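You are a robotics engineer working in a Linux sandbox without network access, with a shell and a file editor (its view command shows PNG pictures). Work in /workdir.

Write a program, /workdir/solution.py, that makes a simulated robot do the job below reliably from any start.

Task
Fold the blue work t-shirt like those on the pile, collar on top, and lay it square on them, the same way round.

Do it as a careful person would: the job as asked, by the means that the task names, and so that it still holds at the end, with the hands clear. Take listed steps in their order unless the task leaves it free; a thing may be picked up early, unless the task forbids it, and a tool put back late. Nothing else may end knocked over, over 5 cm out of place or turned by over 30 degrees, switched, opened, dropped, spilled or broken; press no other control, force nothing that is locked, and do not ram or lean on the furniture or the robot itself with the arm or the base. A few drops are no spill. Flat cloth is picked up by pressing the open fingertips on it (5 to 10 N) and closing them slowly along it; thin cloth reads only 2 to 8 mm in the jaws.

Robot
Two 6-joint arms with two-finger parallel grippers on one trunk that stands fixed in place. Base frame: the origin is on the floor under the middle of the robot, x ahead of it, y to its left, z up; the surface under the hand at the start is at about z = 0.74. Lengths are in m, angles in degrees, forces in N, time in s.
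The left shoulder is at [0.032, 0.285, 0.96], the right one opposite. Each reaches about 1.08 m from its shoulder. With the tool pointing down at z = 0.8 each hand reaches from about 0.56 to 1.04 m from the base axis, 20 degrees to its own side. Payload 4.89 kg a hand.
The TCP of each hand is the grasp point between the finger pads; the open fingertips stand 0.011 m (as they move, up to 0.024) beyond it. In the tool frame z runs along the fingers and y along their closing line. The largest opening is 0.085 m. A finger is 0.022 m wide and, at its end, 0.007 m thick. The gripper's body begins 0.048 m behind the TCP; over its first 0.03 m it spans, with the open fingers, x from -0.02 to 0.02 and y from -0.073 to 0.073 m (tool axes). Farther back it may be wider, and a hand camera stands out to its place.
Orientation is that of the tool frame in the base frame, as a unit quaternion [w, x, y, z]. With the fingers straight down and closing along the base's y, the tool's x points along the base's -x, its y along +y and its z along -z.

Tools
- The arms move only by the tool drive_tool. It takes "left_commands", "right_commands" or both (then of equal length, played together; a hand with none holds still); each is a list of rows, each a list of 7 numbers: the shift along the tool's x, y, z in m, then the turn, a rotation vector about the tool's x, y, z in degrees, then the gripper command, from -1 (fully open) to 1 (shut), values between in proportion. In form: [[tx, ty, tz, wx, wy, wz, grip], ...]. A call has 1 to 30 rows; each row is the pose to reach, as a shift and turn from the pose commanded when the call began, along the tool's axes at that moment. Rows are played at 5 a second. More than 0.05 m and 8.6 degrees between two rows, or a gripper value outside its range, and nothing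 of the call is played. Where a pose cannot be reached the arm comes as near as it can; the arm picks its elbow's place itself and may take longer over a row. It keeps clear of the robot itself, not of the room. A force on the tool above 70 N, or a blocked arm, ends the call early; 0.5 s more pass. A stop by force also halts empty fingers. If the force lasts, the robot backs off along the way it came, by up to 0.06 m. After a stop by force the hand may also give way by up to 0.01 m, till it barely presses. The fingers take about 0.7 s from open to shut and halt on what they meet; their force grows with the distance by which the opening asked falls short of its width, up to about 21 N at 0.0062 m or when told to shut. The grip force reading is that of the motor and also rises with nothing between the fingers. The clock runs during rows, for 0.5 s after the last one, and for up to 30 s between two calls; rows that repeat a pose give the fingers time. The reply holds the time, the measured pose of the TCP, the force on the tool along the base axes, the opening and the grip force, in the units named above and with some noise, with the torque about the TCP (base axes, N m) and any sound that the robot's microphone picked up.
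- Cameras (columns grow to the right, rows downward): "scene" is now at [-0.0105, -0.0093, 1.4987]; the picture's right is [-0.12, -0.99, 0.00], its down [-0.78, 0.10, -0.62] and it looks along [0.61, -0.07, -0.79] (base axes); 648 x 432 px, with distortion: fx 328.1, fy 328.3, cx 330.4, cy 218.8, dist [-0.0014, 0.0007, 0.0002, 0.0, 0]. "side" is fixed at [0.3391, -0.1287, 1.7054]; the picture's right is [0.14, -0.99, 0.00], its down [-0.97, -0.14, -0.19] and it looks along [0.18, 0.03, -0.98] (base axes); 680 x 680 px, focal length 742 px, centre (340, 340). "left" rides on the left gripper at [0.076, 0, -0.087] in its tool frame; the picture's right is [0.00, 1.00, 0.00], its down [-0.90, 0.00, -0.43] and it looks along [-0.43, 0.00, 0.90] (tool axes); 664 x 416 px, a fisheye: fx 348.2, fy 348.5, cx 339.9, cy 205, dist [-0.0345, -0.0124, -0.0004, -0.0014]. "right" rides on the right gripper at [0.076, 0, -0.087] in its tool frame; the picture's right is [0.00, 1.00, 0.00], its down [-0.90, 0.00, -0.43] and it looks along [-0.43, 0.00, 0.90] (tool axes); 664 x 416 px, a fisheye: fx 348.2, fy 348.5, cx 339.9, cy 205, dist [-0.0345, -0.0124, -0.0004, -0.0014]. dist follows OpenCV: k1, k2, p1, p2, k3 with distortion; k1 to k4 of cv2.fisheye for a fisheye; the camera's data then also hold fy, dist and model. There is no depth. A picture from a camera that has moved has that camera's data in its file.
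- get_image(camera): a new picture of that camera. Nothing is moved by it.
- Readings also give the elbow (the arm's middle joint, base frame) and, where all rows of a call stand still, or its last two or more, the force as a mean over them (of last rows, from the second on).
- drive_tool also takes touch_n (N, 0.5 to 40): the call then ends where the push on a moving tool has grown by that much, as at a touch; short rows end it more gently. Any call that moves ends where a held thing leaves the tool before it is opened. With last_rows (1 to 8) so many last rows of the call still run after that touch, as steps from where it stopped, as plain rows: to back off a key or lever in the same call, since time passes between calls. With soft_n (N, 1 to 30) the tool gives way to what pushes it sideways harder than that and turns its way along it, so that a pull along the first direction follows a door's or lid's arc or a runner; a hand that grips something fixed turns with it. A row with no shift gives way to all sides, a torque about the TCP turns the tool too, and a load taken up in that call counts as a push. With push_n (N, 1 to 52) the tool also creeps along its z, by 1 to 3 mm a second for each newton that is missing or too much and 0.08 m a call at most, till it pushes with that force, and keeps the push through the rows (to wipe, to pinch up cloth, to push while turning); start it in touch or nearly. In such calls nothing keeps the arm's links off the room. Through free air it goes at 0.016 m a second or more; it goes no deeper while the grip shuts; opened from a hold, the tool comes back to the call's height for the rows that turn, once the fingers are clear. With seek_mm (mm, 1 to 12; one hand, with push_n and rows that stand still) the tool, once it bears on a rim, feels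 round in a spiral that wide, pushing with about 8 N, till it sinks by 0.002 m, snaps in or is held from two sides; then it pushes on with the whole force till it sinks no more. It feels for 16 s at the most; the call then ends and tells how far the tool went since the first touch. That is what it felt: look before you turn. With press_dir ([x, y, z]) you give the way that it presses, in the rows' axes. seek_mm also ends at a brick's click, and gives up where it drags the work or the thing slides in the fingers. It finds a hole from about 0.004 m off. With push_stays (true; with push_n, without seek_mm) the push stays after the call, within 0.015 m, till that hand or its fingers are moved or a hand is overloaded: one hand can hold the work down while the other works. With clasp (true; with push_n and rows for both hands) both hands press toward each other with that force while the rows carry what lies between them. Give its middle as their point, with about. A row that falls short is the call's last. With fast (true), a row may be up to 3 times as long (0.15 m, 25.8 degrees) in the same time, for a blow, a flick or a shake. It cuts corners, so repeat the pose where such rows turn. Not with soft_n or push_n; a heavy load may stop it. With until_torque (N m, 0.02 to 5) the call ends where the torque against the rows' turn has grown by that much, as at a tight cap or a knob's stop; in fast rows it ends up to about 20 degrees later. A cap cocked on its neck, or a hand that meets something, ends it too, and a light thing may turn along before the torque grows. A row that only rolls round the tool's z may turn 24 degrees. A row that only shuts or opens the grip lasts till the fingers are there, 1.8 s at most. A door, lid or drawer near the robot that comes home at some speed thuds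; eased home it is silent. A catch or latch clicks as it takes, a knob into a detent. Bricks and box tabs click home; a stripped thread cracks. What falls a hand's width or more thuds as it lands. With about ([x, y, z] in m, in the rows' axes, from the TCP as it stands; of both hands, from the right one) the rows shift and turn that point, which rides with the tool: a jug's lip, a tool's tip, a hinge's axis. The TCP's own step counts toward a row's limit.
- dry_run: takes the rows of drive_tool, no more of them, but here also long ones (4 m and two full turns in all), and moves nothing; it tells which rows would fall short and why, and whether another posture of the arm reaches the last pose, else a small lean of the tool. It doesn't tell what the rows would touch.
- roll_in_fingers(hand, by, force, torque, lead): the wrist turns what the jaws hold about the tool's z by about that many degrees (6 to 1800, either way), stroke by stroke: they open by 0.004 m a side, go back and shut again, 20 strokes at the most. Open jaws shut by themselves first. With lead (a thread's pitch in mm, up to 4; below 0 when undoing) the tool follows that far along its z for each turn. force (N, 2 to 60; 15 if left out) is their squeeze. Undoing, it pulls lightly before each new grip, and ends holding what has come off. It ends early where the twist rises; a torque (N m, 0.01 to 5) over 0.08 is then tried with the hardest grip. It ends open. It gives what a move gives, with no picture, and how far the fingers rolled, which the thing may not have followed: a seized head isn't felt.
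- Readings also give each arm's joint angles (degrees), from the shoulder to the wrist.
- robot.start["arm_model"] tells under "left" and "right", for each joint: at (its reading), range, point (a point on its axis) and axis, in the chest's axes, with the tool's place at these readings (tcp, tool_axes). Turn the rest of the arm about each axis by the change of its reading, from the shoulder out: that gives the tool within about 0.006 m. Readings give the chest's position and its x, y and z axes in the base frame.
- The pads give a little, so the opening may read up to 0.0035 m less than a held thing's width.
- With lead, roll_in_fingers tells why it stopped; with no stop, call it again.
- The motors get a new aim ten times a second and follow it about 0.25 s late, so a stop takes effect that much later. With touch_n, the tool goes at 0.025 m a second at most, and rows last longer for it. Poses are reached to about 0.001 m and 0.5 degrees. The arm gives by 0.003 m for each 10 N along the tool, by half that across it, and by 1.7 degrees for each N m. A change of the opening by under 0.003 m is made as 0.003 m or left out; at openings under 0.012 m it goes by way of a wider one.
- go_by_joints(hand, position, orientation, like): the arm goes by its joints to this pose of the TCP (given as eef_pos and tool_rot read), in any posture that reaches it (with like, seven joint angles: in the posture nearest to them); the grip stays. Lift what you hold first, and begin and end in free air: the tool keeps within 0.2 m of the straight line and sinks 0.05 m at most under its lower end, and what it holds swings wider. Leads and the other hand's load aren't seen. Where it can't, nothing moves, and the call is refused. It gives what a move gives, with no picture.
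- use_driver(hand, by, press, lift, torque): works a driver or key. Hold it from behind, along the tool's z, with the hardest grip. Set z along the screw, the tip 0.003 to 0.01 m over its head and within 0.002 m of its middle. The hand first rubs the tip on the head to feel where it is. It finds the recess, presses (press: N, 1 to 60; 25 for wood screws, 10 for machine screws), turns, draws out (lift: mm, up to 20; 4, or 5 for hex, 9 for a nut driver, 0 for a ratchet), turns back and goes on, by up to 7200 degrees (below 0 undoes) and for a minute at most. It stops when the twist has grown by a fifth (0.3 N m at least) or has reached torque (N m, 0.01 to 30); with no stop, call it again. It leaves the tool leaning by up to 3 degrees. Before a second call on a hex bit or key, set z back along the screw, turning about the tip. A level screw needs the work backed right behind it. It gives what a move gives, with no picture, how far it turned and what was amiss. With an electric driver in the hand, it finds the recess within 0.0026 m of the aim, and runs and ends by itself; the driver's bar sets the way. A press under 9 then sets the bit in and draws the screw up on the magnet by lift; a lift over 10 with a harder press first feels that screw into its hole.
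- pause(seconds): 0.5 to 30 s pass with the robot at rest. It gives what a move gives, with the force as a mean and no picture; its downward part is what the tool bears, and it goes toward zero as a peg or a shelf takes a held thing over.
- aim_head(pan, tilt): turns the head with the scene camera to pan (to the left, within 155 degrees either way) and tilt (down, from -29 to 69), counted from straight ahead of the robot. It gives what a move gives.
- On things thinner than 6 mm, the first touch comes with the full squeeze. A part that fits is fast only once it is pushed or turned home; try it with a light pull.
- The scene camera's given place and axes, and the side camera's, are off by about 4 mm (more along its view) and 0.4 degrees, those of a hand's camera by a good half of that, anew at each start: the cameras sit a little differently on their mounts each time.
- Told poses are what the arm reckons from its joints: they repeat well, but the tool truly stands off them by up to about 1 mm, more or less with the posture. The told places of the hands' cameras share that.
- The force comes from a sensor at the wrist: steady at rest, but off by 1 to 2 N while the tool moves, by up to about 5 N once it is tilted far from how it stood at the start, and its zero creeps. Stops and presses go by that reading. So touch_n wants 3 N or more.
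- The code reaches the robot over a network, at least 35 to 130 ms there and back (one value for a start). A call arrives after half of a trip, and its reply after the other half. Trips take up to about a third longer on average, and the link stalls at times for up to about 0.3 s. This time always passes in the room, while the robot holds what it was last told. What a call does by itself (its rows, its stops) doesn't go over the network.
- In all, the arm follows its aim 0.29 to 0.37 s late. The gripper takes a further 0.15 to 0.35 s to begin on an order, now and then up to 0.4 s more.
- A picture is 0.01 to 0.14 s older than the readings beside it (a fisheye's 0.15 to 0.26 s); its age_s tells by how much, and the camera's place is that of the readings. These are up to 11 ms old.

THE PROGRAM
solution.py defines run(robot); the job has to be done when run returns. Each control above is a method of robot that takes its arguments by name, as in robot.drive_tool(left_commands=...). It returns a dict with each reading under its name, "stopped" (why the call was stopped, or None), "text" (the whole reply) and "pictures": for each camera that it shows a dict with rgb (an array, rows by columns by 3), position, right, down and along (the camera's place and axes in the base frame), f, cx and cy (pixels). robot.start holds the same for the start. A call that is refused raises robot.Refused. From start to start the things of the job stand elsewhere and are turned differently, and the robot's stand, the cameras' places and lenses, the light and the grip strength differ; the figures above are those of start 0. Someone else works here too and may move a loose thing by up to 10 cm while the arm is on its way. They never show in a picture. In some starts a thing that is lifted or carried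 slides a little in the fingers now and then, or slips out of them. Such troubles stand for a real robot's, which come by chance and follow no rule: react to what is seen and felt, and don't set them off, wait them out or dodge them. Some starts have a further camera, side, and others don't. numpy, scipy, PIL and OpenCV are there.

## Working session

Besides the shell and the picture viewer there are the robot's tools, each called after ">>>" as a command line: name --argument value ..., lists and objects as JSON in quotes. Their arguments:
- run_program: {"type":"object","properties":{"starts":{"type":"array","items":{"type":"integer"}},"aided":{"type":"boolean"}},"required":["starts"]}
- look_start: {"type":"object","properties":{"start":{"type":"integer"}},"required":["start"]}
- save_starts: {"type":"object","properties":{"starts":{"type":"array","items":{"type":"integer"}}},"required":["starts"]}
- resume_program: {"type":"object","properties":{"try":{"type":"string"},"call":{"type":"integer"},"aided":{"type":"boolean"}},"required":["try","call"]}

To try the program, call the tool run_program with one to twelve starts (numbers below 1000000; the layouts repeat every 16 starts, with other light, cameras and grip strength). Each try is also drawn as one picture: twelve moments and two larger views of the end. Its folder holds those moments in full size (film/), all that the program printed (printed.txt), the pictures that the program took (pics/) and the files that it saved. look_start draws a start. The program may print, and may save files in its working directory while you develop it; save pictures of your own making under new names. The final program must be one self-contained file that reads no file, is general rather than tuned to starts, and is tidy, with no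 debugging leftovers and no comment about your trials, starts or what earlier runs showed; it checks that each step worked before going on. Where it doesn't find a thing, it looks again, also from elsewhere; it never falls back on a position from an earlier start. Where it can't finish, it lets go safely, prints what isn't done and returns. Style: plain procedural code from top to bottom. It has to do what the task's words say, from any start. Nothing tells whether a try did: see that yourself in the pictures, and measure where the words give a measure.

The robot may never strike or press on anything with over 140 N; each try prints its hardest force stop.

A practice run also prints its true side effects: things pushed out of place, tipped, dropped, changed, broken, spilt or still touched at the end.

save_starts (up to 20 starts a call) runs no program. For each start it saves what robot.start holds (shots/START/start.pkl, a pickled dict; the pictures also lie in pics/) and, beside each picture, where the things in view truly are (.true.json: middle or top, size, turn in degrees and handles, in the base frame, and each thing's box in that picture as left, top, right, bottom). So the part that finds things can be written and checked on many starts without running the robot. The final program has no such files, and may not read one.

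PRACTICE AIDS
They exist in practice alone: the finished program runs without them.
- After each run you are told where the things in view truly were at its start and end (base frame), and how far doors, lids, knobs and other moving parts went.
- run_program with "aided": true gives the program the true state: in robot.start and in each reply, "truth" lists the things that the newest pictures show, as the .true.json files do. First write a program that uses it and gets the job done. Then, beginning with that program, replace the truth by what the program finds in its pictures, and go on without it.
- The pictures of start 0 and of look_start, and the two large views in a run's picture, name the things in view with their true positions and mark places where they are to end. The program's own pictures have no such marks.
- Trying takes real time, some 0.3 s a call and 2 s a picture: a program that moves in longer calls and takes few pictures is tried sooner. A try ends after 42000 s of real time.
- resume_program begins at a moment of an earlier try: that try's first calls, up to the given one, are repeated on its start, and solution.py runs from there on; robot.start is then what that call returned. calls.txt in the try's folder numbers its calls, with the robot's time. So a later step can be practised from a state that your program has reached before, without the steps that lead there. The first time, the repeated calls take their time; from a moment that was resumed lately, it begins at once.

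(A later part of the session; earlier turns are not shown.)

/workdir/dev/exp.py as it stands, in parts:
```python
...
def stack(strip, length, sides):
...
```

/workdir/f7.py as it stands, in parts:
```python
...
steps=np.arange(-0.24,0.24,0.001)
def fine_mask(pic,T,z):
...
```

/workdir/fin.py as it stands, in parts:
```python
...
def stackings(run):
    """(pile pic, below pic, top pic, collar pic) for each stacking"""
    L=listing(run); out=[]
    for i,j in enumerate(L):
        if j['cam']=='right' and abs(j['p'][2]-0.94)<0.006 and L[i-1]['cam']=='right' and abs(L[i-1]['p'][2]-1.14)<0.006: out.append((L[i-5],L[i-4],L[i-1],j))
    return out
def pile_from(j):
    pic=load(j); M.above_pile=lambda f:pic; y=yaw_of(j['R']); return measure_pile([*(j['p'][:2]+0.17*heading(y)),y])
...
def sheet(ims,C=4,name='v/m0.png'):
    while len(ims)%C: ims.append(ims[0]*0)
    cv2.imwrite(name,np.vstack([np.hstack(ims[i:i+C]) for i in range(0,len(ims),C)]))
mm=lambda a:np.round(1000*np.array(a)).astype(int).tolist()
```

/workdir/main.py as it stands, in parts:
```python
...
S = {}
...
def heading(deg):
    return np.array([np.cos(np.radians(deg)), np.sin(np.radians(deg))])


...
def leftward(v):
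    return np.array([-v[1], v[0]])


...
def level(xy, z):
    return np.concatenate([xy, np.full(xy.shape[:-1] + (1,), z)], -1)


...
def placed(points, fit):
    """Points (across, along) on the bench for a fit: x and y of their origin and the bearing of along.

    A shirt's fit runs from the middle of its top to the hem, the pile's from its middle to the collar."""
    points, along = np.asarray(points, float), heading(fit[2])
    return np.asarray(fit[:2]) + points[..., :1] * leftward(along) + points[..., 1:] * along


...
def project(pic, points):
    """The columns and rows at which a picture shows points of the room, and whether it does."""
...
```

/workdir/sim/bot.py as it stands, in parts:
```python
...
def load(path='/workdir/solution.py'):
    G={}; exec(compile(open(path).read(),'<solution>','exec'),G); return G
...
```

```bash
cd /workdir && sed -n 1040,1570p solution.py
```

```text
                continue
            hem, span = None, second_grip("left" if holds("left") else "right")
        depth = span and lift_and_stretch(span, dict.fromkeys(HANDS, 0.0), 0.0, known=False) and hanging(HANDS)
        span = None
        if not depth:
            continue
        width = pose("left")[0][1] - pose("right")[0][1]
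        by_hem = hem and depth > 0.55 and 0.3 < width < 0.53
        lay_end(depth)
        shirt, seen = see_shirt()
        hem = hem_corners(shirt, seen, depth)
        by_hem = by_hem or (not hem and depth > 0.66 and 0.39 < width < 0.53)
        if by_hem and both_hold() and hem_to_side(shirt):
            return
        if both_hold():
            span = next_grip(shirt, hem)
    raise Trouble("the shirt could not be opened up")


# ---------------------------------------------------------------- laying it flat

def top_edge(across):
    """How far below the shirt's top its upper edge runs, so far from the middle."""
    return float(np.interp(abs(across), *PATTERN[:6].T))


def sleeve_end(fit):
    """Where the upper edge of the near sleeve should end, or leave the bench."""
    across = min(SLEEVE_TIP[0], placed([0, SLEEVE_TIP[1]], fit)[0] - S["bench"]["front"] - 0.008)
    return placed([-across, top_edge(across)], fit)


def match_collar(shirt, seen, guess):
    """The fit, near a guess, at which the collar and the near shoulder lie on the outline, and how far they are off."""
    edge = (shirt ^ grown(shirt, 1)) & ~grown(~seen, 1)
    depth = (ndimage.distance_transform_edt(~edge) * np.where(shirt, 1, -1) - 0.5) * CELL
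    line = along_line(np.concatenate([PATTERN[5:0:-1] * [-1, 1], PATTERN[:6]]), 0.008)
    line = line[(line[:, 0] > -0.2) & (line[:, 0] < 0.06)]
    points, wanted = np.concatenate([line, line + [0, 0.012]]), np.repeat([0, 0.011], len(line))
    best = np.array(guess, float)
    for reach, step, turn in ((0.11, 0.005, 4.0), (0.006, 0.001, 0.5)):
        shifts = np.stack(np.meshgrid(*[np.arange(-reach, reach + 1e-6, step)] * 2), -1).reshape(-1, 2)
        found = []
        for angle in best[2] + turn * np.arange(-8, 9):
            cells = (placed(points, [*best[:2], angle]) + shifts[:, None] - GRID[0, 0]) / CELL
            depths = ndimage.map_coordinates(depth, cells.transpose(2, 0, 1), order=1, cval=-1)
            miss = np.minimum(np.abs(depths - wanted), 0.01).mean(1)
            found.append((miss.min(), *(best[:2] + shifts[miss.argmin()]), angle))
        error, *best = min(found)
    return np.array(best), error


def lay_side(depth, yaws, beyond):
    """Lay the shirt that hangs by a side with its collar to the left, that side folded over on top; returns its fit.

    The right hand holds the hem so far beyond the side's fold. The shirt is trailed a little toward its
    collar, which keeps the free corner of the hem from curling."""
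    span = norm(fingertips("left") - fingertips("right")) - 0.002
    drop = fingertips("left")[2] - fingertips("right")[2]
    top = max(max(left_end(S["pile"]) + 0.11, LEFT_HAND_LEAST_Y) + LENGTH, S["least collar y"])
    y, x0 = {"left": top - 0.03, "right": top - 0.03 - span}, lay_start()
    fold = max(x0 + 0.14, S["bench"]["front"] + 0.03) + SLEEVE_TIP[0] + SIDE_FOLD
    fold = min(fold, farthest_reach(y, 0.035, yaws) - beyond / 2)
    ways = {}
    for h, extra in (("left", 0.0), ("right", beyond)):
        first = [x0, y[h] - 0.14 * (fold - x0), depth + 0.03 + OUT[h] * drop / 2]
        path = [*np.linspace(first, [fold + extra - 0.012, y[h] - OUT[h] * 0.002, 0.04], 4),
                [fold, y[h] - OUT[h] * 0.006, max(0.7 * extra, 0.02)], [fold - extra, y[h] - OUT[h] * 0.011, 0.012]]
        poses = [spot(h, np.add(p, [0, 0, TABLE + 0.012]), yaws[h]) for p in path]
        ways[h] = [(p - R[:, 2] * fingertip(0.0) - 0.012 * UP, R) for p, R in poses]
    move({h: way[:4] for h, way in ways.items()}, step=0.06)
    move({h: way[4:] for h, way in ways.items()}, step=0.03)
    S["shirt"] = np.array([fold - SIDE_FOLD, top - LENGTH / 2])
    return np.array([fold - SIDE_FOLD, top, -90.0])


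def inspect_side(guess):
    """Let go and look at a shirt laid with its collar to the left.

    Gives its fit, the near corner of the hem, the near sleeve's tip, points of the far fold, whether the print shows,
    and how far it is from lying open (rough) and from lying ready to be folded (uneven), 1 being what will just do."""
    pics = look_along(guess, {"left": [-0.08, 0.19], "right": [-0.08, 0.72]})
    top, seen, tone = shirt_in(pics["left"])
    bottom = shirt_in(pics["right"])[0]
    if top is None or bottom is None:
        raise Trouble("the shirt did not come to lie open")
    fit, error = match_collar(top, seen, guess)
    corner = farthest(GRID[bottom], heading(guess[2] - 45), 0.004)
    tip = farthest(GRID[top & (GRID[..., 0] > S["bench"]["front"] + 0.008)], heading(guess[2] - 95), 0.004)
    face_up = (print_on(top, seen, tone) & (norm(GRID - placed([0, 0.19], fit), axis=-1) < 0.11)).sum() > 30
    fit[2] = bearing(corner - fit[:2]) + np.degrees(np.arctan2(HALF_BODY, LENGTH))
    inward = heading(fit[2] + 90)
    far = np.concatenate([edge_scan(pics[h], placed_row([0.05, a], [0.05, b], fit, 16), inward)
                          for h, a, b in (("left", 0.07, 0.3), ("right", 0.52, 0.65))])
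    skew = abs(norm(corner - fit[:2]) - np.hypot(HALF_BODY, LENGTH))
    rough = max((error - 0.0025) / 0.0012, skew / 0.04, norm(tip - sleeve_end(fit)) / 0.075,
                abs(wrap(fit[2] - guess[2])) / 10)
    uneven = max(rough, skew / 0.02, np.abs((far - fit[:2]) @ inward - SIDE_FOLD).max(initial=0) / NEAT)
    return {"fit": fit, "corner": corner, "tip": tip, "far": far, "face up": face_up, "rough": rough, "uneven": uneven}


def spread_out():
    """Bring the shirt to lie flat, print down, collar to the left and the far side folded in; returns how it lies.

    Lifting it by the near side and laying it again turns it over and smooths it. From where it lies flat
    with the print up, it is lifted by the line of that side's fold."""
    flap = HALF_BODY - 0.012 - SIDE_FOLD
    while True:
        find_side()
        span, beyond = LENGTH - 0.06, flap
        yaws = {"left": np.clip(wrap(yaw_of(pose("left")[1]) - 90), -150, 90), "right": -100.0}
        for roughest in (2.3, 1.6, 1.5, 1.5, 1.5, 1.5):
            depth = lift_and_stretch(span, yaws, 0.1 - beyond, known=True) and hanging(HANDS)
            if not depth:
                break
            lie = inspect_side(lay_side(depth, yaws, beyond))
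            if not lie["face up"] and not beyond and lie["uneven"] < 1:
                return lie
            if lie["rough"] > roughest:
                withdraw(HANDS)
                take_hold({"left": (lie["tip"], heading(0), ANY_TIP)})
                break
            fit = lie["fit"]
            if lie["face up"] and lie["rough"] < 1:
                beyond, across = 0.0, SIDE_FOLD - 0.009
                hem = (placed([-SIDE_FOLD - 0.007, LENGTH], fit), -heading(fit[2]), 0)
            else:
                beyond, across = flap, SIDE_FOLD + 0.008
                hem = (lie["corner"], heading(fit[2] + 135), 0.04)
            shoulder = (placed([-across, top_edge(across)], fit), heading(fit[2] - 20), 0)
            if not take_hold({"left": shoulder, "right": hem}, 45):
                break
            span = norm(fingertips("left") - fingertips("right"))
            yaws = {h: yaw_of(pose(h)[1]) for h in HANDS}


# ---------------------------------------------------------------- folding

def long_edge(pic, fit, side):
    """The far (1) or near (-1) edge of the shirt."""
    toward = heading(fit[2])
    starts = placed_row([0.06 * side, 0.08], [0.06 * side, 0.6], fit, 40)
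    return edge_line(edge_scan(pic, starts, side * leftward(toward), TABLE + 0.006), toward)


def fold_near_side(lie):
    """Draw the shirt nearer by its sleeve and hem corner and fold them over onto the back; returns the strip's fit."""
    fit, inward = lie["fit"], heading(lie["fit"][2] + 90)
    far = edge_line(lie["far"], heading(fit[2]))
    targets = {"left": (lie["tip"], inward, 0.06), "right": (lie["corner"], heading(fit[2] + 135), 0.04)}
    if not take_hold(targets, 15, width=0.03, inset=0.02, way=inward, least=0.0018):
        raise Trouble("the near side could not be taken")
    starts, turns = in_hand()
    slack = sleeve_end(fit) - lie["tip"]
    starts["left"] += unit(slack) * max(norm(slack) - 0.012, 0)
    flap = {h: (crossing(far, (starts[h], inward)) - starts[h]) @ inward - STRIP_AT[h] for h in HANDS}
    pull = max(placed([0, 0.3], fit)[0] - work_x(), 0.03)
    starts = {h: starts[h] - inward * pull + leftward(inward) * OUT[h] * 0.006 for h in HANDS}
    carry([({h: at(starts[h] + inward * pull * s, TABLE + 0.012) for h in HANDS}, turns, inward) for s in (0.9, 0.0)],
          step=0.03)
    fit = np.array([*(fit[:2] - inward * pull), fit[2]])
    middle = at(placed([0, 0.3], fit), TABLE)
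    far, toward = long_edge(head_picture(middle), fit, 1)
    inward = leftward(toward)

    def swung(angle, short, up):
        on, high = 1 - np.cos(np.radians(angle)), 0.6 * np.sin(np.radians(angle))
        tips = {h: at(starts[h] + inward * (flap[h] * on - short[h] * angle / 180), TABLE + up + flap[h] * high)
                for h in HANDS}
        return tips, turns, inward, angle / 6

    short = {"left": 0.05, "right": 0.035}
    carry([swung(angle, short, 0.012 + 0.01 * angle / 180) for angle in (40, 75, 110, 145, 180)], step=0.03)
    near = long_edge(head_picture(middle), fit, -1)
    for h in HANDS:
        too_wide = (far - crossing(near, (starts[h], inward))) @ inward - STRIP_AT[h]
        short[h] -= np.clip(2 * too_wide, 0, 0.085)
    carry([swung(180, short, 0.015)], step=0.02)
    set_free(inward, 0.03, 0.04)
    return np.array([*(far - inward * STRIP / 2 + toward * ((fit[:2] - far) @ toward)), bearing(toward)])


def inspect_strip(guess):
    """The fit and the length of the shirt with its sides folded in, and how far across its hem ends on either side."""
    pics = look_along(guess, {"left": [0, 0.16], "right": [0, 0.65]})
    toward, edges = heading(guess[2]), []
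    for s in (1, -1):
        parts = [edge_scan(pics[h], placed_row([0.03 * s, a], [0.03 * s, b], guess, 16), s * leftward(toward))
                 for h, a, b in (("left", 0.07, 0.3), ("right", 0.44, 0.63))]
        edges.append(np.concatenate(parts))
    far, near = (edge_line(edge, toward) for edge in edges)
    middle, axis = (far[0] + near[0]) / 2, unit(far[1] + near[1])
    tops = edge_scan(pics["left"], placed_row([-0.11, 0.1], [0.11, 0.1], guess, 45), -toward)
    if len(tops) < 10:
        raise Trouble("the collar is not in sight")
    fit = np.array([*(middle + axis * np.percentile((tops - middle) @ axis, 5)), bearing(axis)])
    hem = edge_scan(pics["right"], placed_row([-0.09, LENGTH - 0.1], [0.09, LENGTH - 0.1], fit, 20), axis)
    length = norm(crossing(edge_line(hem, leftward(axis)), (middle, axis)) - fit[:2])
    halves = np.abs((np.concatenate(edges) - fit[:2]) @ leftward(axis))
    if np.percentile(np.abs(halves - STRIP / 2), 90) > NEAT or abs(length - LENGTH) > 0.035:
        raise Trouble("the sides do not lie folded in evenly")
    return fit, length, [np.median((edge[-4:] - fit[:2]) @ leftward(axis)) for edge in edges]


def take_end(fit, places, width, inset, least, raised=0.0):
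    """Pinch the shirt's lower end with both hands at these places of it; returns whether that worked."""
    way = -heading(fit[2])
    targets = {h: (placed(places[h], fit), way, 0) for h in HANDS}
    return any(take_hold(targets, leeway, width, inset, way, fit[2] + 90, least, raised) for leeway in (0, 30))


def find_shoulders(guess, span):
    """The middle between the points of the shoulders' edge that lie so far apart, as the hands above them see it."""
    toward, found = heading(guess[2]), []
    for h, s in OUT.items():
        pic, outward = picture(h), s * leftward(toward)
        side = edge_scan(pic, placed_row([0.09 * s, 0.06], [0.09 * s, 0.12], guess), outward, TABLE + 0.008, 0.09)
        across = np.median((side - guess[:2]) @ outward) - (STRIP - span) / 2 if len(side) else span / 2
        starts = placed_row([(across - 0.01) * s, 0.08], [(across + 0.01) * s, 0.08], guess)
        top = edge_scan(pic, starts, -toward, reach=0.13)
        if len(top) > 2:
            found.append(np.median(top, 0) - outward * span / 2)
    if not found:
        raise Trouble("the shoulders are not in sight")
    return np.mean(found, 0)


def fold_hem(fit, length, sides):
    """Draw the strip by its hem to where both hands reach its top, and lay the hem there; returns the packet's fit."""
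    if not take_end(fit, {h: [side - OUT[h] * 0.024, length] for h, side in zip(HANDS, sides)}, 0.038, 0.019, 0.0032):
        raise Trouble("the hem could not be taken")
    way, radius = -heading(fit[2]), length / 2 - 0.055
    pull = max(fit[1] - max(S["least collar y"], 0.45), 0.0)
    starts, turns = in_hand()[0], {"left": down(fit[2] + 90), "right": down(fit[2] + 90, 15)}
    span = norm(starts["left"] - starts["right"])
    starts = {h: starts[h] + unit(starts[h] - starts[OTHER[h]]) * 0.004 for h in HANDS}
    path = [(0.0, 0.03)] + [(0.08 - back, 0.2) for back in np.linspace(min(pull, 0.08), pull, int(pull / 0.1) + 1)]
    path += [(radius * on - pull, radius * up) for on, up in ((0.7, 0.88), (1.2, 0.85), (1.5, 0.58), (1.7, 0.3))]
    carry([({h: at(starts[h] + way * on, TABLE + up) for h in HANDS}, turns, way) for on, up in path], step=0.04)
    shoulders = find_shoulders(np.array([*(fit[:2] - way * pull), fit[2]]), span)
    fit = np.array([*(shoulders + way * top_edge(span / 2)), fit[2]])
    ends = {h: placed([OUT[h] * (span / 2 + 0.004), HEM_BELOW_TOP + 0.038], fit) for h in HANDS}
    carry([({h: at(ends[h] - way * back, TABLE + up) for h in HANDS}, turns, way, 20)
           for back, up in ((0.015, 0.05), (0.0, 0.022))], step=0.025)
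    set_free(way, 0.03, 0.05, sink=0.004)
    return fit


# ---------------------------------------------------------------- the pile

def above_pile(fit):
    """A picture of the pile from the right hand above it."""
    travel({"right": (*spot("right", at(placed([0, -0.17], fit), PILE_TOP + 0.36), fit[2]), 0.085)})
    return picture("right")


def measure_pile(guess):
    """The pile's fit, going by its sides and its near edge."""
    fit = np.array(guess, float)
    for _ in range(3):
        pic, axis = above_pile(fit), heading(fit[2])
        scans = [(placed_row([0.04 * s, -0.1], [0.04 * s, 0.1], fit), s * leftward(axis)) for s in (1, -1)]
        scans.append((placed_row([-0.12, -0.08], [0.12, -0.08], fit, 20), -axis))
        edges = [edge_scan(pic, starts, way, PILE_TOP - 0.01, 0.24) for starts, way in scans]
        if min(len(edge) for edge in edges) < 4:
            fit[:2] -= 0.04 * axis
            continue
        left, right, near = (edge_line(edge, way) for edge, way in zip(edges, (axis, axis, leftward(axis))))
        axis = unit(left[1] + right[1] - leftward(near[1]))
        corners = crossing(left, near), crossing(right, near)
        found = np.array([*(np.mean(corners, 0) + axis * FOLDED_LENGTH / 2), bearing(axis)])
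        if norm(found[:2] - fit[:2]) < 0.05 and abs(norm(corners[0] - corners[1]) - FOLDED_WIDTH) < 0.04:
            return found
        fit = found
    raise Trouble("the pile cannot be made out")


def slide_pile(goal, tilt):
    """Push the pile sideways to the goal with both open fingertips against its foot."""
    start = S["pile"]
    side = -np.sign((goal[:2] - start[:2]) @ leftward(heading(start[2])))

    def finger(fit, away, up):
        R = down(fit[2] - 90 * side, tilt)
        return touching(placed([side * (FOLDED_WIDTH / 2 + 0.011 + away), 0], fit), R, 0.08, up), R, 0.08

    travel({"right": finger(start, 0.035, 0.12)}, 0.2, 0)
    way = [finger(start, 0.035, 0.06), finger(start, 0.035, 0.004), finger(start, 0.005, 0.003)]
    move({"right": way + [finger(start + (goal - start) * s, 0, 0.003) for s in (0.25, 0.5, 0.75, 1)]}, step=0.025)
    move({"right": [finger(goal, 0.035, 0.005), finger(goal, 0.045, 0.16)]})
    S["pile"] = measure_pile(goal)


def return_pile(leeway):
    """Push the pile back to where it stood, if it is farther off than this."""
    for _ in range(2):
        if S["home"] is not None and abs((S["home"] - S["pile"])[:2] @ leftward(heading(S["home"][2]))) > leeway:
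            withdraw(["left"])
            slide_pile(S["home"], 26)


def hanging_at(middle, height, angle, span, turns, floor=TABLE, banks=60):
    """The station at which the hands hold the packet's fold level about a middle, its print facing along a bearing.

    The turns are those of the tools for the bearing 0."""
    tips = {h: at(middle + OUT[h] * leftward(heading(angle)) * span / 2, height) for h in HANDS}
    return tips, {h: turned(UP, angle) @ turns[h] for h in HANDS}, heading(angle), 10, floor, banks


def draping(pile, span, turns, banks=60):
    """Stations that let the hanging packet down over the far edge of the pile and trail it to the near one.

    The last is where letting go ends. All are turned a little, since the leaning left hand draws its side farther."""
    pile = pile - [0, 0, 0.5]
    path = [(0.19, 0.375), (0.19, 0.315), (0.13, 0.255), (0.0, 0.155), (-0.1, 0.07), (-0.14, 0.022), (-0.225, 0.022)]
    return [hanging_at(placed([0.004, along], pile), PILE_TOP + up, pile[2], span, turns, PILE_TOP,
                       banks if up > 0.2 else 60) for along, up in path]


def pile_in_reach(pile):
    """The nearest place to the left at which both hands can lay the shirt on the pile without twisting it."""
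    span, turns = 2 * FOLD_GRIP + 0.01, {"left": down(90, -18), "right": down(90, 8)}
    start = carrying(*hanging_at(np.array([0.6, -0.2]), TABLE + 0.42, -20, span, turns))
    for shift in [0.0, *np.arange(0.04, 0.7, 0.03)]:
        for turn in sorted({0.0, *np.clip(np.array([5, 14, 22]) - pile[2], 0, 120 * shift)}):
            pushed_short = pile + [0.01 - 0.12 * shift * (pile[2] > 0), max(shift - 0.02, 0) - 0.01, turn]
            ways = route(start, draping(pushed_short, span, turns, 10))
            if ways and all(way[0][1][2, 2] < -0.4 and way[-1][1][2, 2] < -0.8 for way in ways.values()):
                return pile + [0, shift, turn]
    raise Trouble("the pile is out of reach")


def fetch_pile():
    """Measure the pile, and push it into the reach of both hands where it is not."""
    S["pile"] = measure_pile(S["pile"])
    if S["home"] is None:
        S["home"] = S["pile"]
    goal = pile_in_reach(S["home"])
    if goal[1] > S["pile"][1] + 0.015:
        slide_pile(goal, 0)


def lay_on_pile(fit):
    """Lift the packet by its fold and let it down on the pile with its other face up."""
    places = {h: [OUT[h] * FOLD_GRIP, (LENGTH + HEM_BELOW_TOP) / 2 - 0.02] for h in HANDS}
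    if not take_end(fit, places, 0.05, 0.012, 0.005, raised=0.0025):
        raise Trouble("the fold could not be taken")
    way, angle = -heading(fit[2]), fit[2]
    starts, turns = in_hand()
    start, span = (starts["left"] + starts["right"]) / 2, norm(starts["left"] - starts["right"]) + 0.004
    # Fingers that lean toward each other keep the hanging sides from spreading.
    turns = {h: turned([1, 0, 0], -OUT[h] * 8) @ turned(UP, -angle) @ turns[h] for h in HANDS}
    drape = draping(S["pile"], span, turns)
    aloft = [*(start + way * 0.085), 0.43, angle]
    goal = [*np.mean(list(drape[0][0].values()), 0)[:2], 0.43, S["pile"][2]]
    path = [[*start, 0.03, angle], [*aloft[:2], 0.215, angle], *np.linspace(aloft, goal, 8)[:-1]]
    carry([hanging_at(np.array([x, y]), TABLE + up, turn, span, turns) for x, y, up, turn in path] + drape[:1],
          step=0.04, rest=6)
    S["may be on pile"] = True
    carry(drape[1:-1], step=0.025)
    set_free(-heading(S["pile"][2]), 0.035, 0.045, floor=PILE_TOP)
    withdraw(["left"])


# ---------------------------------------------------------------- checking the result

def on_top(pic, across, along, z):
    """Places on the pile, across and along it from its middle, and what the picture shows there."""
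    places = np.stack(np.meshgrid(across, along, indexing="ij"), -1)
    return places, *lookup(pic, level(placed(places, S["pile"]), z))


def creases(light, plain):
    """How strongly ridges of about a finger's width shade the plain part of the cloth."""
    weight = np.float32(plain)
    fine, coarse = (cv2.GaussianBlur(light * weight, (0, 0), s) / (cv2.GaussianBlur(weight, (0, 0), s) + 1e-6)
                    for s in (1.2, 4))
    return float((fine - coarse)[plain].std())


def top_view(thickness):
    """The outline, the lettering and the creases of the pile with a shirt so thick on it, in the pile's axes."""
    pic, steps = above_pile(S["pile"]), np.arange(-0.28, 0.28, 0.002)
    found = blobs(on_top(pic, steps, steps, PILE_TOP + thickness - 0.015)[1], 5000)
    if not found:
        raise Trouble("the pile is not in sight")
    places, cloth, seen, tone = on_top(pic, steps, steps, PILE_TOP + thickness)
    patch, printed = found[0], print_on(cloth & found[0], seen, tone)
    if printed.sum() < 500:
        raise Trouble("the print does not show on top of the pile")
    light = places[printed]
    letters = light[np.abs(light[:, 1] - np.median(light[:, 1]) + 0.005) < 0.025]
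    line = np.linalg.eigh(np.cov(letters.T))[1][:, 1]
    sides = np.array([[-steps[row].min(), steps[row].max()] for row in patch.T if row.sum() > 0.7 * patch.sum(0).max()])
    chest = patch & (np.abs(places[..., 0]) < 0.11) & (places[..., 1] < 0.06)
    view = {"low": places[patch].min(0), "high": places[patch].max(0),
            "bulge": (sides.max(0) - np.median(sides, 0)).max(),
            "letters": np.array([*letters.mean(0), wrap(bearing(line), 180)]),
            "creases": creases(tone[..., 0], chest & ~grown(~cloth, 10) & ~grown(printed, 5))}
    return view


def above_collar():
    """A close picture of the pile's far end from the right hand."""
    above = at(placed([0, 0.1], S["pile"]), PILE_TOP + 0.16)
    travel({"right": (*spot("right", above, S["pile"][2]), 0.085)}, 0.16, 2)
    return picture("right")


def find_collar(pic):
    """The place on the pile of the shirt's top, going by the seam round its collar."""
    across, along = np.arange(-0.13, 0.13, 0.001), np.arange(-0.02, 0.2, 0.001)
    places, cloth, seen, tone = on_top(pic, across, along, PILE_TOP + 0.01)
    plain = ~grown(~cloth | print_on(cloth, seen, tone), 7)
    if plain.mean() < 0.3:
        raise Trouble("the pile is not in sight")
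    light = tone[..., 0] + tone[..., 2] / 2
    lines = cv2.GaussianBlur(light, (0, 0), 2.5) - light
    lines = np.float32(np.clip(lines / (2 * np.median(np.abs(lines[plain]))), -1, 1) * plain)
    arcs = [cv2.ellipse(np.zeros((201, 201), np.float32), (210, 100), (110, half), 0, 115, 245, 1)
            for half in (80, 85, 90, 95, 100)]
    match = np.max([cv2.filter2D(lines, -1, arc / arc.sum(), borderType=cv2.BORDER_CONSTANT) for arc in arcs], 0)
    if not match.max() > 0.45:
        raise Trouble("the collar does not lie open on top")
    return places[np.unravel_index(match.argmax(), match.shape)] + [0, COLLAR_DEPTH]


def notch(pic):
    """How deeply the sides of the pile's outline are notched, as they are beside a corner that sticks out."""
    places, cloth = on_top(pic, np.arange(-0.2, 0.2, 0.001), np.arange(0.04, 0.2, 0.001), PILE_TOP + 0.02)[:2]
    found = blobs(cloth, 5000)
    if not found:
        raise Trouble("the pile is not in sight")
    hull = np.uint8(found[0])
    cv2.fillConvexPoly(hull, cv2.convexHull(cv2.findNonZero(hull)), 1)
    beside = ~found[0] & (np.abs(places[..., 0]) > 0.1) & (places[..., 1] < 0.13)
    return 0.001 * ndimage.distance_transform_edt(hull)[beside].max()


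def inspect_stack(below):
    """Check the stacked shirt against the view of the one below; the more time there is to do better, the stricter."""
    top, close = top_view(0.035), above_collar()
    beyond = np.array([top["high"] - below["high"], below["low"] - top["low"]])
    shifted = np.abs(top["letters"] - below["letters"]) / [0.028, 0.033, 7]
    off_middle = np.abs(find_collar(close) - [0.004, FOLDED_LENGTH / 2 + 0.009]) / [NEAT, 0.04]
    faults = {"the shirt's edges are off the pile's": (np.abs(beyond).max() + 0.003) / NEAT,
              "the shirt differs in size from those on the pile": np.abs(beyond.sum(0)).max() / NEAT,
              "some cloth sticks out": max(top["bulge"] / 0.018, notch(close) / 0.007),
              "the collar is out of place": off_middle.max(),
              "the shirt does not lie square on the pile": shifted.max(),
              "the shirt is creased": top["creases"] / np.hypot(below["creases"], 0.026)}
    worst = max(faults, key=faults.get)
    if faults[worst] > min(0.75 + 0.4 * S["now"]["time_s"] / TIME_LIMIT, 1):
        raise Trouble(worst)


# ---------------------------------------------------------------- the job

def find_things():
    S["shirt"] = survey()
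    S["least collar y"] = left_end(pile_in_reach(S["pile"])) + FOLDED_LENGTH + 0.1


def fold_and_stack():
    """One go at the whole job, from a shirt that lies anyhow on the bench."""
    lie = spread_out()
    strip = fold_near_side(lie)
    packet = fold_hem(*inspect_strip(strip))
    fetch_pile()
    below = top_view(0.0)
    lay_on_pile(packet)
    inspect_stack(below)


def put_down():
    """Bring a shirt that is still held, or that lies on the pile, back to the free part of the bench."""
    if S["may be on pile"] and not any(holds(h) for h in HANDS):
        withdraw(HANDS)
        for place in ([0, 0], [0.08, -0.12], [-0.08, -0.12]):
            goals = grasp_goals({"right": (placed(place, S["pile"]), heading(0))}, 90)
            if goals and not holds("right") and not hover(goals, 0.045):
                pinch(goals, 0.04, {"right": np.zeros(2)}, PILE_TOP - TABLE + 0.003)
    S["may be on pile"] = False
    hand = next((h for h in ("right", "left") if holds(h)), None)
    if hand and pose("left")[0][1] < pose("right")[0][1] + 0.12:
        withdraw(HANDS)
    elif hand:
        let_go([OTHER[hand]])
        travel({OTHER[hand]: park(OTHER[hand])})
        S["shirt"] = np.array([work_x() + 0.05, work_y(0.6)])
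        path = (pose(hand)[0], 0.6), (S["shirt"] - [0, 0.15], 0.6), (S["shirt"] + [0, 0.15], 0.1)
        move({hand: [spot(hand, at(xy, TABLE + up)) for xy, up in path]})
        withdraw([hand])


def goes_well(step, *arguments):
    """Do a step; says what went wrong with it, if anything did."""
    try:
        step(*arguments)
    except (Trouble, S["robot"].Refused, ValueError) as trouble:
        print("Trouble:", trouble)
        return False
    return True


def run(robot):
    S.clear()
    S.update({"robot": robot, "now": robot.start, "gaze": None, "bench": {}, "pile": None, "home": None,
              "may be on pile": False, "lobes": [], "newer": "left"})
    S["jaw"] = {h: opening(h) for h in HANDS}
    if not goes_well(find_things):
        print("Not done: the shirt is neither folded nor on the pile.")
        return
    done = goes_well(fold_and_stack)
    for _ in range(8):
        # A shirt that lies on the pile is taken off only while there is time for a whole go.
        if done or time_left() < (350 if S["may be on pile"] else 150):
            break
        goes_well(put_down)
        goes_well(return_pile, 0.09)
        goes_well(withdraw, HANDS)
        done = goes_well(fold_and_stack)
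    if any(holds(h) for h in HANDS):
        goes_well(put_down)
    if not goes_well(return_pile, 0.025):
        print("Not done: the pile may not be back in its place.")
    goes_well(withdraw, HANDS)
    print("The shirt lies folded on the pile." if done else "Not done: the shirt is not neatly folded on the pile.")
```

```bash
cd /workdir && cmp solution.py old/final037.py && echo "solution.py = final037" ; cat fin.py; cat f14.py; cat f7.py | head -60; ls runs | tail -15; ls runs/037_start120/pics | tail -8
```

```text
solution.py = final037
# tools for runs of the final build (no logs)
import json, glob, sys, os, importlib.util
import numpy as np, cv2
import solution as M
from solution import *
M.note=M.save=lambda *a: None
PILES={0:(0.542,-0.512,-89),1:(0.465,-0.241,-71),2:(0.532,-0.461,-87),3:(0.772,-0.385,-92),4:(0.82,-0.407,-74),5:(0.538,-0.479,-95),6:(0.538,-0.295,-103),7:(0.562,-0.878,-107),8:(0.42,-0.468,-83),9:(0.607,-0.564,-104),10:(0.64,-0.262,-100),11:(0.626,-0.464,-73),12:(0.743,-0.481,-77),13:(0.592,-0.432,-77),14:(0.727,-0.581,-73),15:(0.574,-0.375,-77)}
def listing(run):
    T={int(l.split()[0]):float(l.split()[1]) for l in open(f'runs/{run}/calls.txt')}; T[0]=0; out=[]
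    for f in sorted(glob.glob(f'runs/{run}/pics/*.json')):
        n,c=os.path.basename(f)[:-5].split('_'); j=json.load(open(f)); j.update(n=int(n),cam=c,t=T.get(int(n),-1),file=f[:-5]+'.png')
        if c in HANDS:
            C=np.array([j['right'],j['down'],j['along']]).T; K=np.array([[0,1,0],unit([-0.9033,0,-0.429]),unit([-0.429,0,0.9033])]).T
            R=Rotation.from_matrix(C@K.T).as_matrix(); j['R']=R; j['p']=np.array(j['position'])-R@[0.076,0,-0.087]
        out.append(j)
    return sorted(out,key=lambda j:j['n'])
def load(j,width=0.085):
    S.setdefault('bench',{}); now={}
    for h in HANDS:
        p,R=(j['p'],j['R']) if h==j['cam'] else park(h)[:2]
        x,y,z,w=Rotation.from_matrix(R).as_quat(); now.update({h+'_eef_pos':p,h+'_tool_rot':[w,x,y,z],h+'_grip_width':width})
    S['now']=now
    return picture(j['cam'],{'pictures':{j['cam']:{**j,'rgb':cv2.imread(j['file'])[...,::-1].copy()}}})
def stackings(run):
    """(pile pic, below pic, top pic, collar pic) for each stacking"""
    L=listing(run); out=[]
    for i,j in enumerate(L):
        if j['cam']=='right' and abs(j['p'][2]-0.94)<0.006 and L[i-1]['cam']=='right' and abs(L[i-1]['p'][2]-1.14)<0.006: out.append((L[i-5],L[i-4],L[i-1],j))
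    return out
def pile_from(j):
    pic=load(j); M.above_pile=lambda f:pic; y=yaw_of(j['R']); return measure_pile([*(j['p'][:2]+0.17*heading(y)),y])
def rect(pic,P,label,z=PILE_TOP+0.008):
    steps=np.arange(-0.24,0.24,0.001); places=np.stack(np.meshgrid(steps,steps,indexing='ij'),-1)
    u,v,ok=project(pic,level(placed(places,P),z))
    im=cv2.remap(pic['rgb'][...,::-1].copy(),u.astype('f4'),v.astype('f4'),cv2.INTER_LINEAR)
    im=(255*np.clip(im/np.percentile(im,97),0,1)**0.7).astype('u1').transpose(1,0,2)[::-1,::-1].copy()
    cv2.rectangle(im,(240-143,240-186),(240+143,240+186),(0,255,255),1); im=im[15:-15,40:-40].copy(); cv2.putText(im,label,(5,22),0,0.7,(0,0,255),2); return im
def sheet(ims,C=4,name='v/m0.png'):
    while len(ims)%C: ims.append(ims[0]*0)
    cv2.imwrite(name,np.vstack([np.hstack(ims[i:i+C]) for i in range(0,len(ims),C)]))
mm=lambda a:np.round(1000*np.array(a)).astype(int).tolist()
# triangulated measures and both views of the stackings of a run
from f7 import *
run=sys.argv[1]; over,close,rej=[],[],[]
for k in sys.argv[2:]:
    st=stackings(f'{run}_start{k}')
    for i,(a,b,c,d) in enumerate(st):
        S['pile']=P=pile_from(a); pb,pc,pd=load(b),load(c),load(d)
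        M.above_pile=lambda f:pb; below=M.top_view(0.0); M.above_pile=lambda f:pc; top=M.top_view(0.035)
        try: col=find_collar(pd)-[0.004,0]
        except Trouble: col=[.999]*2
        T=np.array([*placed([0.002,-0.004],P),P[2]])
        f,L,R,_=fine_mask(pb,T,0.765); pe=(np.nanmax(L),np.nanmin(R)); out=[]
        for z in (0.785,0.80,0.815):
            f1,L1,R1,i1=fine_mask(pc,T,z); f2,L2,R2,i2=fine_mask(pd,T,z); w=(steps>0.06)&(steps<0.16)
            out.append((z,np.nanmax(L1[w])-np.nanmin(R1[w]),np.nanmax(L2[w])-np.nanmin(R2[w]),np.nanmax(L1),np.nanmin(R1)))
            if z<0.79: ends=steps[f1.any(0)][[0,-1]]
        o=np.array(out); z=np.interp(0,o[:,1]-o[:,2],o[:,0]); e=[np.interp(z,o[:,0],o[:,n]) for n in (3,4)]
        last=i==len(st)-1
        print(f'{k}.{i}','kept' if last else 'rej ','size',mm([e[0]-e[1],np.ptp(ends)]),'z %.3f'%z,'beyond sides',mm([e[0]-pe[0],pe[1]-e[1]]),'ends',mm(np.abs(ends)-0.186),'bulge',mm(top['bulge']),'notch',mm(notch(pd)),'let',mm(top['letters'][:2]-below['letters'][:2]),round(top['letters'][2]-below['letters'][2],1),'col',mm(col),'cr %.3f'%top['creases'])
        (over if last else rej).append(rect(pc,T,f'{k}.{i}',0.795))
        if last: close.append(rect(pd,T,f'{k}.{i}',z)[:230])
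sheet(over+rej,4); sheet(close,4,'v/m1.png')
# triangulated side edges of each accepted stack: the height at which both end pictures agree on its width
from fin import *
steps=np.arange(-0.24,0.24,0.001)
def fine_mask(pic,T,z):
    places=np.stack(np.meshgrid(steps,steps,indexing='ij'),-1)
    u,v,ok=project(pic,level(placed(places,T),z))
    im=cv2.remap(pic['rgb'].astype('f4'),u.astype('f4'),v.astype('f4'),cv2.INTER_CUBIC)
    cloth,seen,_=lookup(pic,level(placed(places,T),z)); m=blobs(cloth,5000)[0]
    red=im[...,0]; ring_in=m&grown(~m,8); ring_out=grown(m,16)&~grown(m,9)&seen
    sm=lambda w: cv2.GaussianBlur(red*w,(0,0),8)/(cv2.GaussianBlur(np.float32(w),(0,0),8)+1e-9)
    f=blobs((m|(grown(m,9)&(red<(sm(ring_in)+sm(ring_out))/2)))&ok,5000)[0]
    L=np.array([steps[c].max() if c.sum()>150 else np.nan for c in f.T]); R=np.array([steps[c].min() if c.sum()>150 else np.nan for c in f.T])
    return f,L,R,im
if __name__=='__main__':
  run=sys.argv[1]; ims=[]
  for k in sys.argv[2:]:
    a,b,c,d=stackings(f'{run}_start{k}')[-1]
    S['pile']=P=pile_from(a); T=np.array([*placed([0.0035,-0.004],P),P[2]])
    pb,pc,pd=load(b),load(c),load(d)
    f,L,R,_=fine_mask(pb,T,0.765); pw=np.nanmax(L)-np.nanmin(R); pl=np.ptp(steps[f.any(0)]); pe=(np.nanmax(L),np.nanmin(R))
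    out=[]
    for z in np.arange(0.765,0.811,0.005):
        _,L1,R1,i1=fine_mask(pc,T,z); _,L2,R2,i2=fine_mask(pd,T,z); w=(steps>0.06)&(steps<0.16)
        out.append((z,np.nanmax(L1[w])-np.nanmin(R1[w]),np.nanmax(L2[w])-np.nanmin(R2[w]),np.nanmax(L1),np.nanmin(R1)))
    o=np.array(out); z=np.interp(0,o[:,1]-o[:,2],o[:,0]); e=[np.interp(z,o[:,0],o[:,n]) for n in (3,4)]
    print(k,'pile@.765',mm([pw,pl]),mm(pe),'edge z %.3f'%z,'edges',mm(e),'width',mm(e[0]-e[1]))
    if k in('97','100','104','103'): ims+=[rect(pd,T,k,z)[:260]]
  ims and cv2.imwrite('v/m2.png',cv2.resize(np.vstack([np.hstack(ims[:2]),np.hstack(ims[2:4])]),None,fx=2,fy=2,interpolation=cv2.INTER_CUBIC))
036_start111
036_start96
036_start97
036_start98
036_start99
037_start113
037_start114
037_start116
037_start117
037_start119
037_start120
037_start121
037_start123
037_start126
037_start127
340_right.json
340_right.png
350_right.json
350_right.png
352_right.json
352_right.png
359_right.json
359_right.png
```

```bash
cd /workdir && export OMP_NUM_THREADS=1 && cat > f15.py <<'E'
from f7 import *
run=sys.argv[1]; ims=[]
def big(pic,T,label,z):
    st=np.arange(-0.24,0.24,0.001); places=np.stack(np.meshgrid(st,st,indexing='ij'),-1)
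    u,v,ok=project(pic,level(placed(places,T),z))
    im=cv2.remap(pic['rgb'][...,::-1].copy(),u.astype('f4'),v.astype('f4'),cv2.INTER_CUBIC)
    im=(255*np.clip(im/np.percentile(im,97),0,1)**0.7).astype('u1').transpose(1,0,2)[::-1,::-1].copy()
    cv2.rectangle(im,(240-143,240-186),(240+143,240+186),(0,255,255),1)
    cv2.rectangle(im,(240-168,240-211),(240+168,240+211),(0,0,255),1)
    cv2.putText(im,label,(5,18),0,0.6,(0,0,255),2); return im
for k in sys.argv[2:]:
    a,b,c,d=stackings(f'{run}_start{k}')[-1]
    S['pile']=P=pile_from(a); T=np.array([*placed([0.002,-0.004],P),P[2]])
    pb,pc,pd=load(b),load(c),load(d)
    f,L,R,_=fine_mask(pb,T,0.765); print(k,'pile ends',mm(steps[f.any(0)][[0,-1]]),'sides',mm([np.nanmax(L),np.nanmin(R)]))
    for z in (0.75,0.765,0.78,0.795,0.81):
        f1=fine_mask(pc,T,z)[0]; f2=fine_mask(pd,T,z)[0]; f0=fine_mask(pb,T,z)[0]
        print('  z',z,'far end: pile',mm(steps[f0.any(0)][-1]),'over',mm(steps[f1.any(0)][-1]),'close',mm(steps[f2.any(0)][-1]),' near end pile',mm(steps[f0.any(0)][0]),'over',mm(steps[f1.any(0)][0]))
    ims+=[big(pb,T,k+' pile before',0.765),big(pc,T,k+' over',0.79),big(pd,T,k+' close',0.785)]
sheet(ims,3)
E
python3 f15.py 037 120 126
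```

```text
120 pile ends [-181, 179] sides [143, -143]
  z 0.75 far end: pile 193 over 239 close 238  near end pile -179 over -179
  z 0.765 far end: pile 179 over 235 close 227  near end pile -181 over -181
  z 0.78 far end: pile 165 over 219 close 215  near end pile -183 over -183
  z 0.795 far end: pile 152 over 203 close 204  near end pile -185 over -185
  z 0.81 far end: pile 138 over 188 close 192  near end pile -187 over -187
126 pile ends [-184, 180] sides [145, -142]
  z 0.75 far end: pile 194 over 224 close 214  near end pile -182 over -191
  z 0.765 far end: pile 180 over 209 close 204  near end pile -184 over -189
  z 0.78 far end: pile 166 over 195 close 194  near end pile -186 over -191
  z 0.795 far end: pile 153 over 180 close 184  near end pile -188 over -196
  z 0.81 far end: pile 139 over 166 close 174  near end pile -189 over -197
```

View /workdir/v/m0.png

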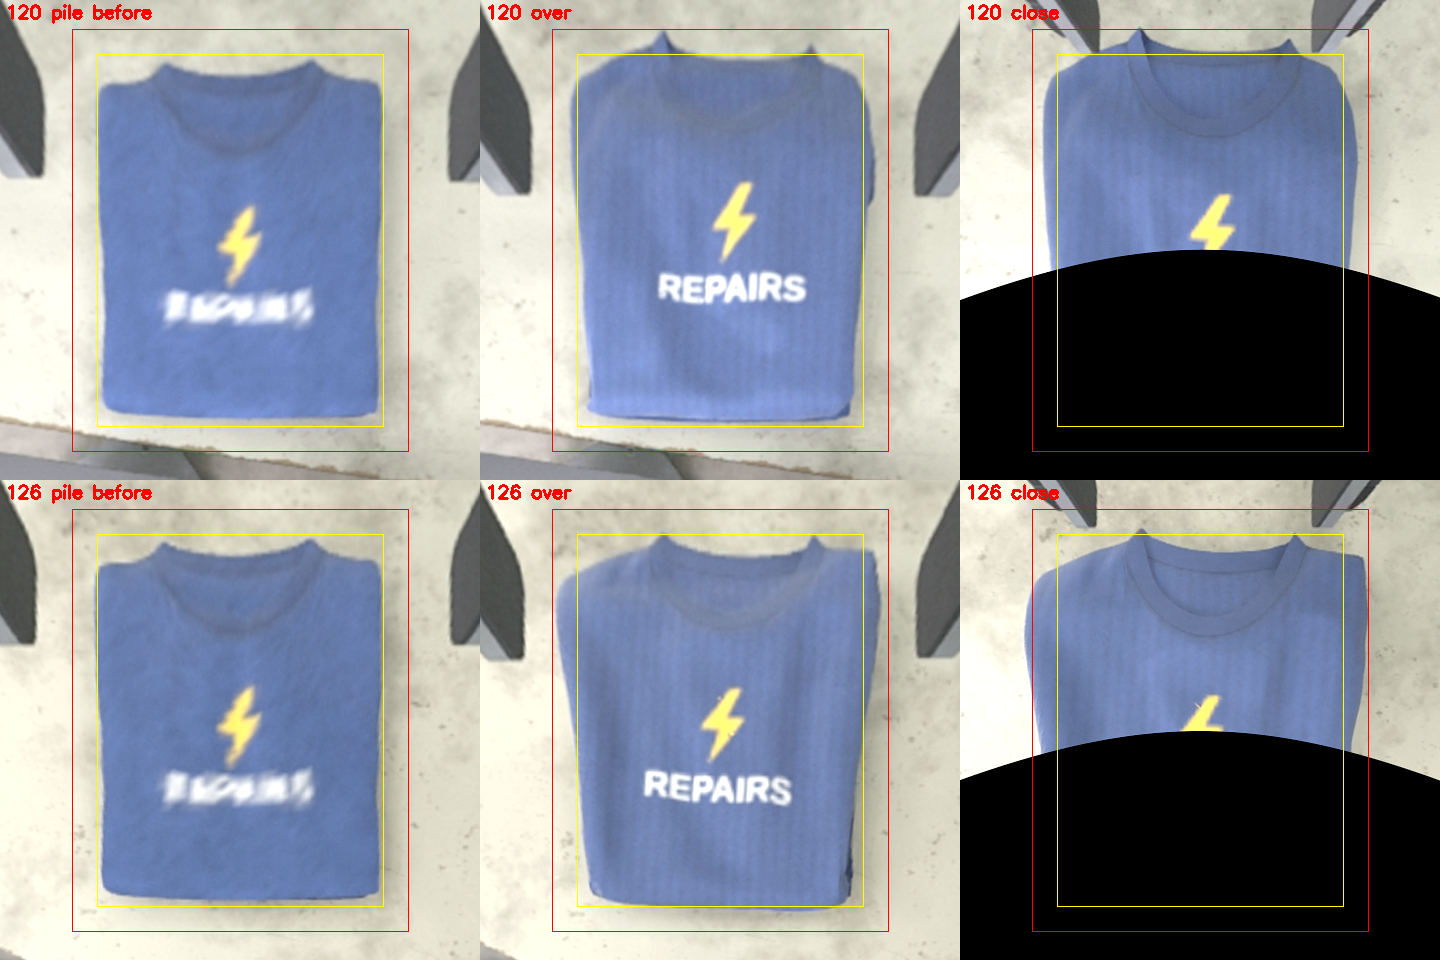

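```bash
cd /workdir && export OMP_NUM_THREADS=1 && cat > f16.py <<'E'
from f7 import *
run=sys.argv[1]
for k in sys.argv[2:]:
    a,b,c,d=stackings(f'{run}_start{k}')[-1]
    S['pile']=P=pile_from(a); T=np.array([*placed([0.002,-0.004],P),P[2]])
    pb,pc,pd=load(b),load(c),load(d)
    ax=heading(T[2]); loc=lambda p:mm([(np.array(p[:2])-T[:2])@leftward(ax),(np.array(p[:2])-T[:2])@ax,p[2]])
    print(k,'cams',loc(pc['position']),loc(pd['position']))
    for z in np.arange(0.78,0.836,0.01):
        f1,L1,R1,_=fine_mask(pc,T,z); f2,L2,R2,_=fine_mask(pd,T,z); w=(steps>0.06)&(steps<0.17)
        near=(steps>-0.17)&(steps<-0.13)
        print('  z %.2f'%z,'over',mm([np.nanmax(L1[w]),np.nanmin(R1[w]),np.nanmax(L1[w])-np.nanmin(R1[w])]),'close',mm([np.nanmax(L2[w]),np.nanmin(R2[w]),np.nanmax(L2[w])-np.nanmin(R2[w])]),'near width',mm(np.nanmedian(L1[near]-R1[near])))
E
python3 f16.py 037 126; python3 f14.py 037 113 114 116 117 119 120 121 123 126 127; ls runs/037_start126/pics | tail -12; ls runs/037_start126/film
```

```text
126 cams [-3, -242, 1228] [-2, 28, 1026]
  z 0.78 over [164, -162, 326] close [178, -172, 350] near width 270
  z 0.79 over [161, -159, 320] close [171, -165, 336] near width 264
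  z 0.80 over [157, -155, 312] close [164, -158, 322] near width 259
  z 0.81 over [153, -152, 305] close [156, -151, 307] near width 253
  z 0.82 over [149, -148, 297] close [149, -144, 293] near width 247
  z 0.83 over [145, -145, 290] close [142, -137, 279] near width 241
113.0 rej  size [285, 381] z 0.804 beyond sides [-6, 4] ends [7, 2] bulge 8 notch 6 let [0, 6] 7.9 col [-45, 197] cr 0.017
113.1 kept size [289, 368] z 0.804 beyond sides [-2, 4] ends [2, -6] bulge 8 notch 5 let [7, 5] 3.3 col [-9, 190] cr 0.016
114.0 rej  size [302, 400] z 0.804 beyond sides [3, 12] ends [17, 11] bulge 20 notch 3 let [-1, 1] 1.8 col [-6, 186] cr 0.017
114.1 kept size [281, 382] z 0.812 beyond sides [-1, -6] ends [-2, 12] bulge 10 notch 2 let [2, 2] 1.1 col [0, 187] cr 0.016
116.0 rej  size [301, 386] z 0.810 beyond sides [9, 7] ends [13, 1] bulge 10 notch 5 let [2, -5] 9.3 col [-35, 171] cr 0.016
116.1 kept size [288, 376] z 0.809 beyond sides [-11, 13] ends [0, 4] bulge 12 notch 1 let [-4, 2] 4.4 col [-17, 182] cr 0.015
117.0 kept size [281, 376] z 0.796 beyond sides [5, -10] ends [9, -5] bulge 6 notch 2 let [12, 8] 4.9 col [-7, 189] cr 0.013
119.0 kept size [294, 380] z 0.809 beyond sides [5, 3] ends [9, -1] bulge 10 notch 3 let [10, -3] -0.6 col [4, 181] cr 0.014
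120.0 kept size [300, 397] z 0.796 beyond sides [3, 11] ends [-3, 28] bulge 12 notch 1 let [-14, 15] -0.2 col [-17, 202] cr 0.015
121.0 kept size [284, 384] z 0.806 beyond sides [10, -11] ends [1, 11] bulge 10 notch 2 let [9, 12] 0.9 col [-3, 198] cr 0.015
123.0 kept size [283, 373] z 0.800 beyond sides [-7, 3] ends [1, 0] bulge 10 notch 2 let [1, 3] -1.2 col [-2, 191] cr 0.013
126.0 kept size [301, 385] z 0.815 beyond sides [6, 8] ends [9, 4] bulge 16 notch 2 let [1, -3] 3.6 col [-14, 184] cr 0.015
127.0 kept size [280, 371] z 0.807 beyond sides [-6, 2] ends [-1, 0] bulge 10 notch 1 let [-4, 19] 3.2 col [-13, 207] cr 0.013
203_right.json
203_right.png
206_left.json
206_left.png
207_right.json
207_right.png
217_right.json
217_right.png
220_right.json
220_right.png
226_right.json
226_right.png
00_0s.png
01_16s.png
02_42s.png
03_60s.png
04_89s.png
05_108s.png
06_136s.png
07_160s.png
08_207s.png
09_251s.png
10_321s.png
11_354s.png
```

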